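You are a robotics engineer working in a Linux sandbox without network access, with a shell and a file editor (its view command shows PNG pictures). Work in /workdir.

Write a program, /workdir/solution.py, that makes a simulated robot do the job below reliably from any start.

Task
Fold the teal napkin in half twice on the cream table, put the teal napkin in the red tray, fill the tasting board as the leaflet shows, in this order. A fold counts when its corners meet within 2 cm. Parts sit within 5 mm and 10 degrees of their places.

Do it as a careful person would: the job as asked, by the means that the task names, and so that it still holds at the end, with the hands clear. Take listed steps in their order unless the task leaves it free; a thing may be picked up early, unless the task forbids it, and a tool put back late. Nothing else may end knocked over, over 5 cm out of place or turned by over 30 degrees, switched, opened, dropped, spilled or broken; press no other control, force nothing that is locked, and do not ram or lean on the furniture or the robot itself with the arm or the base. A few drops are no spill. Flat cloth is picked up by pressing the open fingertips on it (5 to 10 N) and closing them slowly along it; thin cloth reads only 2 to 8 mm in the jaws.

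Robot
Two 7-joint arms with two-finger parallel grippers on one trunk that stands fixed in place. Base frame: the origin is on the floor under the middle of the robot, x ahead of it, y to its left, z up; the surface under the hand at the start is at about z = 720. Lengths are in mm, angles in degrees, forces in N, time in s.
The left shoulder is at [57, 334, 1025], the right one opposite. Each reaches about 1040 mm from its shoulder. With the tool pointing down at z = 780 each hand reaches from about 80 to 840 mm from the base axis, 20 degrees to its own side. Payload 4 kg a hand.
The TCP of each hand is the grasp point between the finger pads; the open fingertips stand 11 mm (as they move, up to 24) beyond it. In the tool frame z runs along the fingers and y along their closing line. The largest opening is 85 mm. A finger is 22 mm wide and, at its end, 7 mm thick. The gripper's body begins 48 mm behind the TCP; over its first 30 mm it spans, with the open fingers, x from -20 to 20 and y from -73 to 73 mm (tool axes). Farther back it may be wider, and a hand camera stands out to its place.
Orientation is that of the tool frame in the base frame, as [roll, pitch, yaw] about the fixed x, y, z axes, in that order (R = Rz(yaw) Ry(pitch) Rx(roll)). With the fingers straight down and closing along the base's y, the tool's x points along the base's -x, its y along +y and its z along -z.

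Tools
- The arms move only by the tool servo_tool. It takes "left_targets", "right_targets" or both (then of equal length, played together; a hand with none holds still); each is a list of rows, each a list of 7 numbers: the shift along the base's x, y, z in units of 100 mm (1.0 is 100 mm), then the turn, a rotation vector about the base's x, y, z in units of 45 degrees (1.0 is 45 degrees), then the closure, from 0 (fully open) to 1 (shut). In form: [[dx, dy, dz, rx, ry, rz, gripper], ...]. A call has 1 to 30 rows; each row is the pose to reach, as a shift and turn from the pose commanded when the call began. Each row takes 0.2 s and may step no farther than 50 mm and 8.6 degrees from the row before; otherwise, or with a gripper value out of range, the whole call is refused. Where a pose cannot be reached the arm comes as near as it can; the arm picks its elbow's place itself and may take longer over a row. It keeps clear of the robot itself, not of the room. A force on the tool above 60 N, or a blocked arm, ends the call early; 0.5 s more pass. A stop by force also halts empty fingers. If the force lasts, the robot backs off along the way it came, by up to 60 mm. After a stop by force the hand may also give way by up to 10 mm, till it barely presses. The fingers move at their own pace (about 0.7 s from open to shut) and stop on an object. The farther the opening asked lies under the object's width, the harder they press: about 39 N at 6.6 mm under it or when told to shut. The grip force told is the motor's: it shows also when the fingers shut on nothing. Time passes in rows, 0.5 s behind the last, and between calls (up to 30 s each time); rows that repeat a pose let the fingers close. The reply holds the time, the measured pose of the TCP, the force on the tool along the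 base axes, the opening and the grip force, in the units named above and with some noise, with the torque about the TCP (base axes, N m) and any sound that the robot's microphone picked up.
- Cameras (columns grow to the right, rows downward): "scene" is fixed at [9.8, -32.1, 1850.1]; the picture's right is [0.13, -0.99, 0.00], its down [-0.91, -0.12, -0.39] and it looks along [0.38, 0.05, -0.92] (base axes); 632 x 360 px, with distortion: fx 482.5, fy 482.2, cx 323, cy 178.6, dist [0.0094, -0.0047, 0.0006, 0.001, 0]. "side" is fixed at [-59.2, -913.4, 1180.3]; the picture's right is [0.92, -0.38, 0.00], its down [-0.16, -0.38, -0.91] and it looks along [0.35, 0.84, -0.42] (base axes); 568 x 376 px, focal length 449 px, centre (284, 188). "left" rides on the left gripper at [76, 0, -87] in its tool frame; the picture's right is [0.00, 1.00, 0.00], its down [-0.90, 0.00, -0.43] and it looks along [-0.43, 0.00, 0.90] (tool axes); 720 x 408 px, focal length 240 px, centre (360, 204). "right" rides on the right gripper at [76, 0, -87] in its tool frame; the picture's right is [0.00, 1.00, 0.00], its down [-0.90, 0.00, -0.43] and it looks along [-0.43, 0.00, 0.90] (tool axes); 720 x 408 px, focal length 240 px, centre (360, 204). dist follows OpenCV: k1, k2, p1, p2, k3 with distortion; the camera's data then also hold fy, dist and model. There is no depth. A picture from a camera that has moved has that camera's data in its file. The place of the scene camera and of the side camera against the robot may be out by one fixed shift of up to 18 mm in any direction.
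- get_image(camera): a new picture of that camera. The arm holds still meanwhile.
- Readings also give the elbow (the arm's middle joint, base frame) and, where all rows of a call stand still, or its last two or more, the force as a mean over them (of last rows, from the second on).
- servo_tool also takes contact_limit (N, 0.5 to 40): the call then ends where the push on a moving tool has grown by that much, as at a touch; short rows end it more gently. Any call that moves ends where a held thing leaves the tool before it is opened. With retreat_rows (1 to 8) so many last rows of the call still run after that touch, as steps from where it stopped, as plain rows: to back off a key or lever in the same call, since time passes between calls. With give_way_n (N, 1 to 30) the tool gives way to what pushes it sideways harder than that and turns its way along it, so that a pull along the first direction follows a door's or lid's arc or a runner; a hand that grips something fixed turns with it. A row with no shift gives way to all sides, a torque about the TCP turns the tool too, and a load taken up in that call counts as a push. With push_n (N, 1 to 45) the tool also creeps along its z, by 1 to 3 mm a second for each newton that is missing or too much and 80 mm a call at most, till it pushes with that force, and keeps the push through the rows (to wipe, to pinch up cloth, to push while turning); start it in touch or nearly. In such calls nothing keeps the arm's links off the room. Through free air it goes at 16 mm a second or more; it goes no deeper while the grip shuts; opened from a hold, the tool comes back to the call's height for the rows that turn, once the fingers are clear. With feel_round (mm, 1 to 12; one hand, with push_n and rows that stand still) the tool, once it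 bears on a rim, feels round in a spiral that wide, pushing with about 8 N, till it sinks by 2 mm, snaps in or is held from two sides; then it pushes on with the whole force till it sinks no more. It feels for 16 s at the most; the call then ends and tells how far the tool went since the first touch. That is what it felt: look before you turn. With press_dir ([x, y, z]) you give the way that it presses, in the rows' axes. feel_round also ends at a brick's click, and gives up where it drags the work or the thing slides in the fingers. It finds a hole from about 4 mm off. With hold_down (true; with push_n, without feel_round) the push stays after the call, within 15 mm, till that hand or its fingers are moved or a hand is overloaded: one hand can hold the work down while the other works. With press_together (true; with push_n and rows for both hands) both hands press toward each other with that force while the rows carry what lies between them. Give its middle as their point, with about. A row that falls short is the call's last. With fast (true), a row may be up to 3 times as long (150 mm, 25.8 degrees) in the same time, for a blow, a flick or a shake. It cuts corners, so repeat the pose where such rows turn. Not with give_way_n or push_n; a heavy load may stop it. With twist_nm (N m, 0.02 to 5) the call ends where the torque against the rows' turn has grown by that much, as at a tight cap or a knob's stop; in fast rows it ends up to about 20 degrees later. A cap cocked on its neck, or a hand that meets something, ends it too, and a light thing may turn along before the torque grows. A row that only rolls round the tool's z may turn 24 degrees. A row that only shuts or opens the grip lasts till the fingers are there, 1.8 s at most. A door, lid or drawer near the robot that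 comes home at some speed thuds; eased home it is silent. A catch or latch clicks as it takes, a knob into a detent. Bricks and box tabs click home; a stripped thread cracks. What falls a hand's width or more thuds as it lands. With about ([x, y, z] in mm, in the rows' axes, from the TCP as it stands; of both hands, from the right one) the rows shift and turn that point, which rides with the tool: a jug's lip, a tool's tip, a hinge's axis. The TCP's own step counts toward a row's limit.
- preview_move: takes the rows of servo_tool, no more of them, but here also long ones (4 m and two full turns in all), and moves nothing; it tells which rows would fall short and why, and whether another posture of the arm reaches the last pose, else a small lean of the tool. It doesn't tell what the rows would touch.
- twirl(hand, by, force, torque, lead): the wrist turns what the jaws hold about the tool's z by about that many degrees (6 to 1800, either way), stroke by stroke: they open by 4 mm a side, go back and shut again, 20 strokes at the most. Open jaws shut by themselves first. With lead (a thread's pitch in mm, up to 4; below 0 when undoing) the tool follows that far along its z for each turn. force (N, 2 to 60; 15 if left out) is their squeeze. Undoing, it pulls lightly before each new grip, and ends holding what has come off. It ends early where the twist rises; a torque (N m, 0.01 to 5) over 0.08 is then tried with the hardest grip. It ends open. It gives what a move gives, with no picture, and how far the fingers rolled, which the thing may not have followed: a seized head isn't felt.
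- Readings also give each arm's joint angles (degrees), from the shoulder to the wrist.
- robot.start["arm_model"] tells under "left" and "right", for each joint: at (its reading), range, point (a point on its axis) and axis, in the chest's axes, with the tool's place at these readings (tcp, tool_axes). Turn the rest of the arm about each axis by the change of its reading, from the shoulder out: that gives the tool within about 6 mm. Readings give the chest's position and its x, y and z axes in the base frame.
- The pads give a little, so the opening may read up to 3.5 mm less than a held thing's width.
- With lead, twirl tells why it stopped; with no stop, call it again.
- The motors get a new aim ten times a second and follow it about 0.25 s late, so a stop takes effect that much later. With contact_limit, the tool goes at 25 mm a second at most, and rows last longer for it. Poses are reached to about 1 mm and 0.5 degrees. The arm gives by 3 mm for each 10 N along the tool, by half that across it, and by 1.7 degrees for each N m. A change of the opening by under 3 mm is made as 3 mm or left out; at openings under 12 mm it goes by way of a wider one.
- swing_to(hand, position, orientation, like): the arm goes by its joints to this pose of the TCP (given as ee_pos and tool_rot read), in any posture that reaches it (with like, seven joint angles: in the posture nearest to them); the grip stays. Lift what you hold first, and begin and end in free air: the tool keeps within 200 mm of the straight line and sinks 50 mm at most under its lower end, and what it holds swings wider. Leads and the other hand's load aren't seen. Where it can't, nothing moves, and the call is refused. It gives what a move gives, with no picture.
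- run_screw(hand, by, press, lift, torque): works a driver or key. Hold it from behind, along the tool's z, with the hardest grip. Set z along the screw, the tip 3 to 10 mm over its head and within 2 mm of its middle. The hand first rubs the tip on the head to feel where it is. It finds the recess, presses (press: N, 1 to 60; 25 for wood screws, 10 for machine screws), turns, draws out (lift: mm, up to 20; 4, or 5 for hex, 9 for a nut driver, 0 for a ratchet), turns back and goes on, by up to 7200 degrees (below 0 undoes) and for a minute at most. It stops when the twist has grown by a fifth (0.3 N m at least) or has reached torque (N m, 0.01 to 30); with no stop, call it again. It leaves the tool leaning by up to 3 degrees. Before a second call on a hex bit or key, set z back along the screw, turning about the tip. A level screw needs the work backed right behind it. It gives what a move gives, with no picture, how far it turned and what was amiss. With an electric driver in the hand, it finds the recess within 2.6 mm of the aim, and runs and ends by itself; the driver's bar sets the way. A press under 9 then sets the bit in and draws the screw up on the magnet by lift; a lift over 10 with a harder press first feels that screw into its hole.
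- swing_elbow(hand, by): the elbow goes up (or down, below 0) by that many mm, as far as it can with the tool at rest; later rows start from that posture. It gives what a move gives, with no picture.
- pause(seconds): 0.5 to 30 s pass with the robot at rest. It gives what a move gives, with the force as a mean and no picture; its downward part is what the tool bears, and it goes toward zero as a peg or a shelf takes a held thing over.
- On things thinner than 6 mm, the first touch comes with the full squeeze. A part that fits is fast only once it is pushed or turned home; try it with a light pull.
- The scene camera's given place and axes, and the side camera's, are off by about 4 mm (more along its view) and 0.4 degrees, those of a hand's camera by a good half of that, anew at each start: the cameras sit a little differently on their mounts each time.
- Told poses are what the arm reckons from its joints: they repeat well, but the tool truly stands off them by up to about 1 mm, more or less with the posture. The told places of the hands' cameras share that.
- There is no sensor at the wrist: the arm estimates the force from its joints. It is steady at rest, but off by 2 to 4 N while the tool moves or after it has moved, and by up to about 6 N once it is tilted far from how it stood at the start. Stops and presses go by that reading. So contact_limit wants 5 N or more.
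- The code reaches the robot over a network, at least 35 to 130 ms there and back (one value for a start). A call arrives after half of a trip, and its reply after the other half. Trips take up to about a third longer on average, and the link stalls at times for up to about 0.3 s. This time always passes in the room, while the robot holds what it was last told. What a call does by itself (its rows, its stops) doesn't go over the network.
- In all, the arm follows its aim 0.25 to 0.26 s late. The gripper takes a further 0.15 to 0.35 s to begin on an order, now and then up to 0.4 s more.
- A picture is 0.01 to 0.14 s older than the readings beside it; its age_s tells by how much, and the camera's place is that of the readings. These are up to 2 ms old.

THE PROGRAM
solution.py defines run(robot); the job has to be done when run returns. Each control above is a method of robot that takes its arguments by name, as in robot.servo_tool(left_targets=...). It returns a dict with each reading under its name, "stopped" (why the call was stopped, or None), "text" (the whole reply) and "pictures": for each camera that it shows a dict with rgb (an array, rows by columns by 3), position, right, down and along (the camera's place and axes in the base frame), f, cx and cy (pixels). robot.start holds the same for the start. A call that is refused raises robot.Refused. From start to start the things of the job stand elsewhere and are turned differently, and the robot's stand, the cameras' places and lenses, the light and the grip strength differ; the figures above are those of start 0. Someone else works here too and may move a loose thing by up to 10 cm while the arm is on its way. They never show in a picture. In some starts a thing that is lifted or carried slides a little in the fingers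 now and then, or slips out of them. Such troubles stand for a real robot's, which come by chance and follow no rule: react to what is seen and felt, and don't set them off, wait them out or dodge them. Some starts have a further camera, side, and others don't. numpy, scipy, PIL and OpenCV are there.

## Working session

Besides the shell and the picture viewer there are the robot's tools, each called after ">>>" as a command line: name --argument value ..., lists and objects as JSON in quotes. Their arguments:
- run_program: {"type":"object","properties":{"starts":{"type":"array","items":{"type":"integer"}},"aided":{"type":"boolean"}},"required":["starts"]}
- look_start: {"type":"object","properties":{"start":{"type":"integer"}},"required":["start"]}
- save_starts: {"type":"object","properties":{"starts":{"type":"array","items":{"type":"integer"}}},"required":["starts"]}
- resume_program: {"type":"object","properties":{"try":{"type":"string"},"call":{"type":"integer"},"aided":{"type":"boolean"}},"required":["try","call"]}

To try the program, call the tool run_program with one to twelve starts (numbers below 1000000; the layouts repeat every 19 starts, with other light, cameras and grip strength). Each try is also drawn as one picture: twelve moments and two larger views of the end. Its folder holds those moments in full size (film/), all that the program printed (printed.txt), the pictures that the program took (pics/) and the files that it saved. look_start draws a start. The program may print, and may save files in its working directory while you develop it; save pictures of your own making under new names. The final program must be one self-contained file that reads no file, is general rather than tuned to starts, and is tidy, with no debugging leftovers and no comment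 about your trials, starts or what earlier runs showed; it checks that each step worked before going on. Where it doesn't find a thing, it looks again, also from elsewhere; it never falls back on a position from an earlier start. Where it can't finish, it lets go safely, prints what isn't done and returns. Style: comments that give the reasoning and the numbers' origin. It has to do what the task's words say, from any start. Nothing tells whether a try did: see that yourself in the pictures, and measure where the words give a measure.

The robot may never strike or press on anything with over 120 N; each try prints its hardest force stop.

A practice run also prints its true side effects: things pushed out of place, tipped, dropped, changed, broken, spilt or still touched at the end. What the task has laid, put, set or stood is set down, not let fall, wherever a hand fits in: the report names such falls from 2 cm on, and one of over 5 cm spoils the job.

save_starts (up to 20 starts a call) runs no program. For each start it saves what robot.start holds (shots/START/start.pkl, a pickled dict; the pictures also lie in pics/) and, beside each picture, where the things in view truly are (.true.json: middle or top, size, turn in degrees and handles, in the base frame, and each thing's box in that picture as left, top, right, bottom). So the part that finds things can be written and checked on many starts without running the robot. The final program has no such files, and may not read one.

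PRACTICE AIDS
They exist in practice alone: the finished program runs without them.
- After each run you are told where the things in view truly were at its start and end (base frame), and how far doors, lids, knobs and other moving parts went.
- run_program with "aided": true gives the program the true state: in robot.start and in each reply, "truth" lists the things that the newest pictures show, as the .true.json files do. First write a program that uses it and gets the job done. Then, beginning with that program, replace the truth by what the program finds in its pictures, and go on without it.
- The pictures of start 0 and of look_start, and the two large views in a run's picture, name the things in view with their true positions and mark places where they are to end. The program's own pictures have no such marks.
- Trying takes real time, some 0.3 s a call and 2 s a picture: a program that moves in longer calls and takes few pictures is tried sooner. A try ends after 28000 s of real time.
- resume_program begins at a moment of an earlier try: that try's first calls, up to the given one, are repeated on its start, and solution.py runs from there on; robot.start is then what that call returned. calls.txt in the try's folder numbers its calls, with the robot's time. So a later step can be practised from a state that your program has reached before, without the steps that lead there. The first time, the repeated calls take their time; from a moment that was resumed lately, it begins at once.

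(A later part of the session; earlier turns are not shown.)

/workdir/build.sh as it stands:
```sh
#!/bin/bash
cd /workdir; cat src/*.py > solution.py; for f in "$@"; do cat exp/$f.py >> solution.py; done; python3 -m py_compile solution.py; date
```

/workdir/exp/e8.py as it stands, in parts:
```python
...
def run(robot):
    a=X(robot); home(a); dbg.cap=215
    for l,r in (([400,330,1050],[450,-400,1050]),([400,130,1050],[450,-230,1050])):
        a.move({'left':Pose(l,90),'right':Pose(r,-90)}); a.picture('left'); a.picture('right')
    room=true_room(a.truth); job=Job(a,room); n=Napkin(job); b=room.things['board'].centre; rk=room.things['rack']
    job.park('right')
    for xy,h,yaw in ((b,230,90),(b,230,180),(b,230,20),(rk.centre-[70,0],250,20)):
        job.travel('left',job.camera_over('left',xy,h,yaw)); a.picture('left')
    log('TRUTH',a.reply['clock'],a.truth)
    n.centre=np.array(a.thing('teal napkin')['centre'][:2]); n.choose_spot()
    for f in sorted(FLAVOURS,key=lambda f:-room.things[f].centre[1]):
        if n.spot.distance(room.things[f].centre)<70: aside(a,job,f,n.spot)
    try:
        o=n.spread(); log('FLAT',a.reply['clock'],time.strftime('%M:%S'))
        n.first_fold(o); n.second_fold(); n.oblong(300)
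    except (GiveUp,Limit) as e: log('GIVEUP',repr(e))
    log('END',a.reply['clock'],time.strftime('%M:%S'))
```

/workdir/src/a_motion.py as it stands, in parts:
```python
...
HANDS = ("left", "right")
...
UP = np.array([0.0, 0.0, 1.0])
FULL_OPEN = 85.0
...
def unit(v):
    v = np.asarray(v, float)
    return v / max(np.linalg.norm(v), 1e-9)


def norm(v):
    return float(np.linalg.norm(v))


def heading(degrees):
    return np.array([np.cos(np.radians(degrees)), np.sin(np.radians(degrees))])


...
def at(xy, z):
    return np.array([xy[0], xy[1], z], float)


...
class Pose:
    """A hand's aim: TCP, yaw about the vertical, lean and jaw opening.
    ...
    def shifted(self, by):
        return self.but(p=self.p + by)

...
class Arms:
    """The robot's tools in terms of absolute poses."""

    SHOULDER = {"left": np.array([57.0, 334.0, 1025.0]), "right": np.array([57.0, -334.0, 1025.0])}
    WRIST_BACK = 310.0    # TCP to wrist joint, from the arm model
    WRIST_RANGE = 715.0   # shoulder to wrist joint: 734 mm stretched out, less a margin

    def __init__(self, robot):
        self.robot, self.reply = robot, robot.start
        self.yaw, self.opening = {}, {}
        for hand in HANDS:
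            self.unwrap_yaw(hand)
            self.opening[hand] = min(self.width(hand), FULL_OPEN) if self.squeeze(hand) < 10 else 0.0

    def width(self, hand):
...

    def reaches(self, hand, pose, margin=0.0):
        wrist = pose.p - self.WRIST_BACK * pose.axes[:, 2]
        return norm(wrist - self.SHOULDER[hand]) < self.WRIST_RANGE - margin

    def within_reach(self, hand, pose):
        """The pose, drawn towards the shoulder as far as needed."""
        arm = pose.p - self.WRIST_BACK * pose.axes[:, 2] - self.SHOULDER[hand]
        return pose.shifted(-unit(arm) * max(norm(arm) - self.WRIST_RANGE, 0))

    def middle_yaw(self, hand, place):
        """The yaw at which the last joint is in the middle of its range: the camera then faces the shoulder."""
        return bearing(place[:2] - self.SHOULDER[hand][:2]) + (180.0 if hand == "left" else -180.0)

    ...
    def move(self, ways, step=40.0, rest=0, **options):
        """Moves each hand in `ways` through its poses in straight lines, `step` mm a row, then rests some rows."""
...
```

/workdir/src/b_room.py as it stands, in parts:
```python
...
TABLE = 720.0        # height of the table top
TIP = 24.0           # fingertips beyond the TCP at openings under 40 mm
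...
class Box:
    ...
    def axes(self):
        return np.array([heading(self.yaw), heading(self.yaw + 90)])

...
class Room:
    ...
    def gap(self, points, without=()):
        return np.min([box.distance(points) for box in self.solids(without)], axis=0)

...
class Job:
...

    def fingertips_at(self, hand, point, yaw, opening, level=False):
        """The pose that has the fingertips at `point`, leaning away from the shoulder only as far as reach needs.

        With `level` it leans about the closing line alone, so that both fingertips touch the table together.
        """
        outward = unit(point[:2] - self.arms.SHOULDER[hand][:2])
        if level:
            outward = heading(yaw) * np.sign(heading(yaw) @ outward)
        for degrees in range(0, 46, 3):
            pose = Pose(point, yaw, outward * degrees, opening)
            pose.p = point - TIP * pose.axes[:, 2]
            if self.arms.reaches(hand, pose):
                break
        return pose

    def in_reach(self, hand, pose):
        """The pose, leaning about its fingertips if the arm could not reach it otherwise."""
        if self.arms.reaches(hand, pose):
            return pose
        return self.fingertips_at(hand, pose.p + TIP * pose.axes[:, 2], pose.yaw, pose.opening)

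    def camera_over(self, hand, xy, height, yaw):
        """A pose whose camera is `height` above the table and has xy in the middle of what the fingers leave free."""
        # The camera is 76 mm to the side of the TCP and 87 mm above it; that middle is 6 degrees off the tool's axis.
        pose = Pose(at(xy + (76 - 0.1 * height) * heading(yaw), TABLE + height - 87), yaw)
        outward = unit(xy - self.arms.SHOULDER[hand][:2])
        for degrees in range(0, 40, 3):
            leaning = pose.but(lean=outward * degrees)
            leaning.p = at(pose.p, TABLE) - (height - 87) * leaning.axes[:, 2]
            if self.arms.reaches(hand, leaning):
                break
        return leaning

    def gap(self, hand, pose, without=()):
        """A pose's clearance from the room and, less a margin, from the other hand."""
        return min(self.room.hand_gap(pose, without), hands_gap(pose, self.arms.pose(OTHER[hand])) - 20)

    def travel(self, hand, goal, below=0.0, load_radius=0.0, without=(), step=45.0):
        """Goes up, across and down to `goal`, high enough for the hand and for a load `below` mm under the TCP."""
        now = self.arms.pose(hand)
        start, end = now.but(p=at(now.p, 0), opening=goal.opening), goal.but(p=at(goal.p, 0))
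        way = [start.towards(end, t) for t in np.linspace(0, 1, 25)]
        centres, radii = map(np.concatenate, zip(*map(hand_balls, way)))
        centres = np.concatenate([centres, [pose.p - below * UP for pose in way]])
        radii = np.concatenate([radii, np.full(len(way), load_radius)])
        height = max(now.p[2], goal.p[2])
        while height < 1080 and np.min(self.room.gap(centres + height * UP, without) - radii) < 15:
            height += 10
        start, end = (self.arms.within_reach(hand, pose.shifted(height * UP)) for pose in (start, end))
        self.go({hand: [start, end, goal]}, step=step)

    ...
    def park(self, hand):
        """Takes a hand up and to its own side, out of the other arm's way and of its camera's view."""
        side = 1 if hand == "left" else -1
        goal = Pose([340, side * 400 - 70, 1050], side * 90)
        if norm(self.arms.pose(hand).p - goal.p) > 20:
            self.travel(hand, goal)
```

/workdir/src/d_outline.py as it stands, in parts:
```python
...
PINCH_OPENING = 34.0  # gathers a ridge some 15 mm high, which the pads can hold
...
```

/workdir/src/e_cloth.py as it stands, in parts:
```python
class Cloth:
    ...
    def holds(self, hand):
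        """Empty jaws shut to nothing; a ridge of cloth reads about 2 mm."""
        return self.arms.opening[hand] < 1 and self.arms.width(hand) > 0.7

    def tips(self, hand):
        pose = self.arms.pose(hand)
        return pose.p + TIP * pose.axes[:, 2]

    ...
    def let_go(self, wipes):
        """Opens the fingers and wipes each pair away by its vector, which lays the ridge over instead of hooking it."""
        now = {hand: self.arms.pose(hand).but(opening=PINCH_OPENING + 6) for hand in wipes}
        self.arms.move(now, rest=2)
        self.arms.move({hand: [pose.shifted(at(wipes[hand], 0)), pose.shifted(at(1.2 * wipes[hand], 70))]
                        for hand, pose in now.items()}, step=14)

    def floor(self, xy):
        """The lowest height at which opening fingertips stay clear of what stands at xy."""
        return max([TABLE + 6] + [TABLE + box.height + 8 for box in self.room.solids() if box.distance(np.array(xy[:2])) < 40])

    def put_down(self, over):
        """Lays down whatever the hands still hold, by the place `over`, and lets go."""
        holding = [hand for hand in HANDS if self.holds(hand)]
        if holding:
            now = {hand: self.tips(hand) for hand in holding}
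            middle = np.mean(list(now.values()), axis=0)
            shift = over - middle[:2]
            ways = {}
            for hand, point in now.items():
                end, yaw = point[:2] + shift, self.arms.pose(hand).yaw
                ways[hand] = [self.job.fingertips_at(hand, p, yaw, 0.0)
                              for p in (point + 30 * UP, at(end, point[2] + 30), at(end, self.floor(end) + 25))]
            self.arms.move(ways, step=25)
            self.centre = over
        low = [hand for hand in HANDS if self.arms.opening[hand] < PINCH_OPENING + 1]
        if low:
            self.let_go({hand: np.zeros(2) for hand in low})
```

View /workdir/view/m.png

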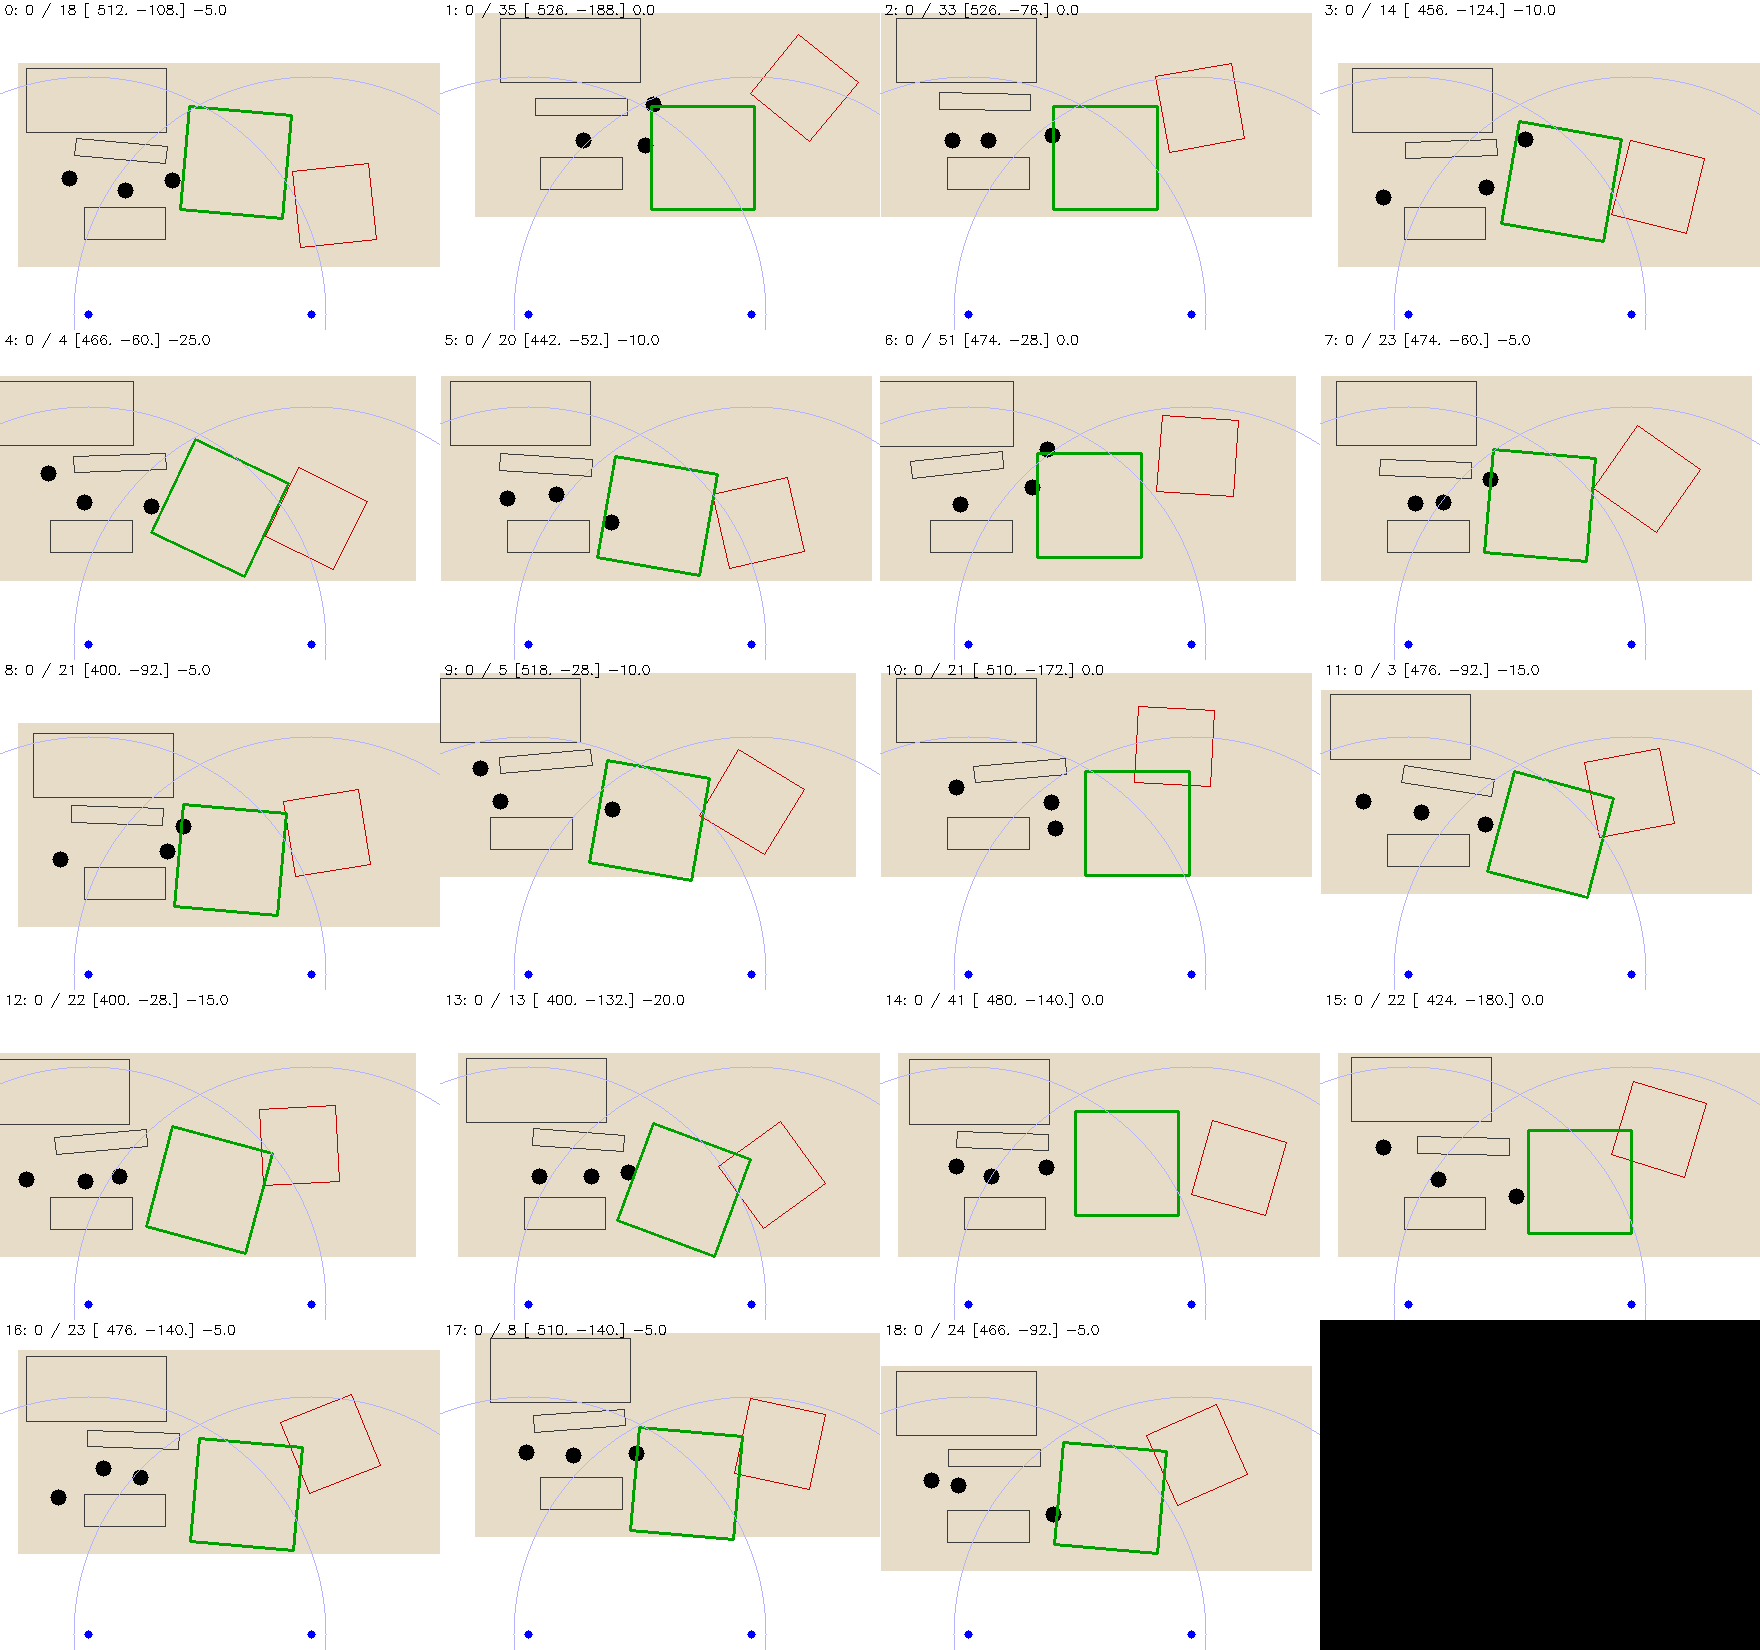

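```bash
cd /workdir; python3 - <<'E'
s=open('src/a_motion.py').read()
s=s.replace('''    WRIST_RANGE = 715.0   # shoulder to wrist joint: 734 mm stretched out, less a margin
''','''    WRIST_RANGE = (280.0, 715.0)   # shoulder to wrist joint: 260 mm folded up and 734 mm stretched, less margins
''')
a=s.index('    def reaches'); b=s.index('    def middle_yaw')
s=s[:a]+'''    def overreach(self, hand, pose):
        """The vector by which the wrist would have to lie beyond its range."""
        arm = pose.p - self.WRIST_BACK * pose.axes[:, 2] - self.SHOULDER[hand]
        return unit(arm) * (norm(arm) - np.clip(norm(arm), *self.WRIST_RANGE))

    def reaches(self, hand, pose):
        return not self.overreach(hand, pose).any()

'''+s[b:]
open('src/a_motion.py','w').write(s)
s=open('src/b_room.py').read()
a=s.index('    def fingertips_at'); b=s.index('    def in_reach')
s=s[:a]+'''    def leaning(self, hand, point, beyond, yaw, opening, level=False):
        """The pose that has `point` on its axis, `beyond` mm past the TCP, and leans only as far as reach needs.

        With `level` it leans about the closing line alone, so that both fingertips stay equally high.
        """
        way = unit(self.arms.overreach(hand, Pose(point + beyond * UP, yaw))[:2])
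        if level:
            way = heading(yaw) * np.sign(heading(yaw) @ way)
        for degrees in range(0, 46, 3):
            pose = Pose(point, yaw, way * degrees, opening)
            pose.p = point - beyond * pose.axes[:, 2]
            if self.arms.reaches(hand, pose):
                break
        return pose

    def fingertips_at(self, hand, point, yaw, opening, level=False):
        return self.leaning(hand, point, TIP, yaw, opening, level)

'''+s[b:]
a=s.index("        pose = Pose(at(xy + (76"); b=s.index('    def gap(self, hand')
s=s[:a]+'''        return self.leaning(hand, at(xy + (76 - 0.1 * height) * heading(yaw), TABLE), height - 87, yaw, FULL_OPEN)

'''+s[b:]
s=s.replace('''        start, end = (self.arms.within_reach(hand, pose.shifted(height * UP)) for pose in (start, end))
''','''        start, end = (pose.shifted(height * UP) for pose in (start, end))
        start, end = (pose.shifted(-self.arms.overreach(hand, pose)) for pose in (start, end))
''')
open('src/b_room.py','w').write(s)
s=open('src/e_cloth.py').read()
a=s.index('        holding = [hand'); 
s=s[:a]+'''        holding = [hand for hand in HANDS if self.holds(hand)]
        for hand in set(HANDS) - set(holding):
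            if self.arms.opening[hand] < PINCH_OPENING:
                self.let_go({hand: np.zeros(2)})
            self.job.park(hand)
        if holding:
            now = {hand: self.tips(hand) for hand in holding}
            shift = over - np.mean(list(now.values()), axis=0)[:2]
            ways = {}
            for hand, point in now.items():
                end, yaw = point[:2] + shift, self.arms.pose(hand).yaw
                ways[hand] = [self.job.fingertips_at(hand, p, yaw, 0.0)
                              for p in (point + 30 * UP, at(end, point[2] + 30), at(end, self.floor(end) + 25))]
            self.arms.move(ways, step=25)
            self.let_go({hand: np.zeros(2) for hand in holding})
            self.centre = over
'''
open('src/e_cloth.py','w').write(s)
s=open('exp/e8.py').read()
s=s.replace("(b,230,20),(rk.centre-[70,0],250,20)","(b,230,35),(rk.centre-[70,0],250,35)")
open('exp/e8.py','w').write(s)
E
./build.sh common e8; python3 /tmp/m1.py 0 2 3 5 6 7 8 10 12 14 16 18 2>&1 | grep -v "ROOM left -[34]" | tail -80
```

```text
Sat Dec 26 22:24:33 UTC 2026
start 0
   ['spot [ 512. -108.] -5 18', 'FLAT 128.8 24:34', 'END 231.8 24:35']
start 2
   ['spot [526. -76.] 0 33', 'FLAT 128.8 24:36', 'END 231.2 24:36']
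start 3
   ['spot [ 456. -124.] -10 14', 'FLAT 140.6 24:38', 'END 243.8 24:38']
start 5
   ['spot [442. -52.] -10 20', 'FLAT 130.6 24:39', 'END 233.2 24:40']
start 6
   ['spot [474. -28.] 0 51', 'FLAT 139.0 24:41', 'END 240.8 24:41']
start 7
   ['spot [474. -60.] -5 23', 'FLAT 141.0 24:43', 'END 243.4 24:43']
start 8
   ['spot [400. -92.] -5 21', 'FLAT 138.8 24:44', 'END 241.4 24:45']
start 10
   ['spot [ 510. -172.] 0 21', 'FLAT 116.0 24:46', 'END 218.8 24:46']
start 12
   ['spot [400. -28.] -15 22', 'FLAT 121.0 24:47', 'END 224.0 24:48']
start 14
   ['spot [ 480. -140.] 0 41', 'FLAT 114.6 24:49', 'END 217.4 24:49']
start 16
   ['spot [ 476. -140.] -5 23', 'FLAT 118.2 24:51', 'END 221.4 24:51']
start 18
   ['spot [466. -92.] -5 24', 'FLAT 128.6 24:52', 'END 231.2 24:53']
```

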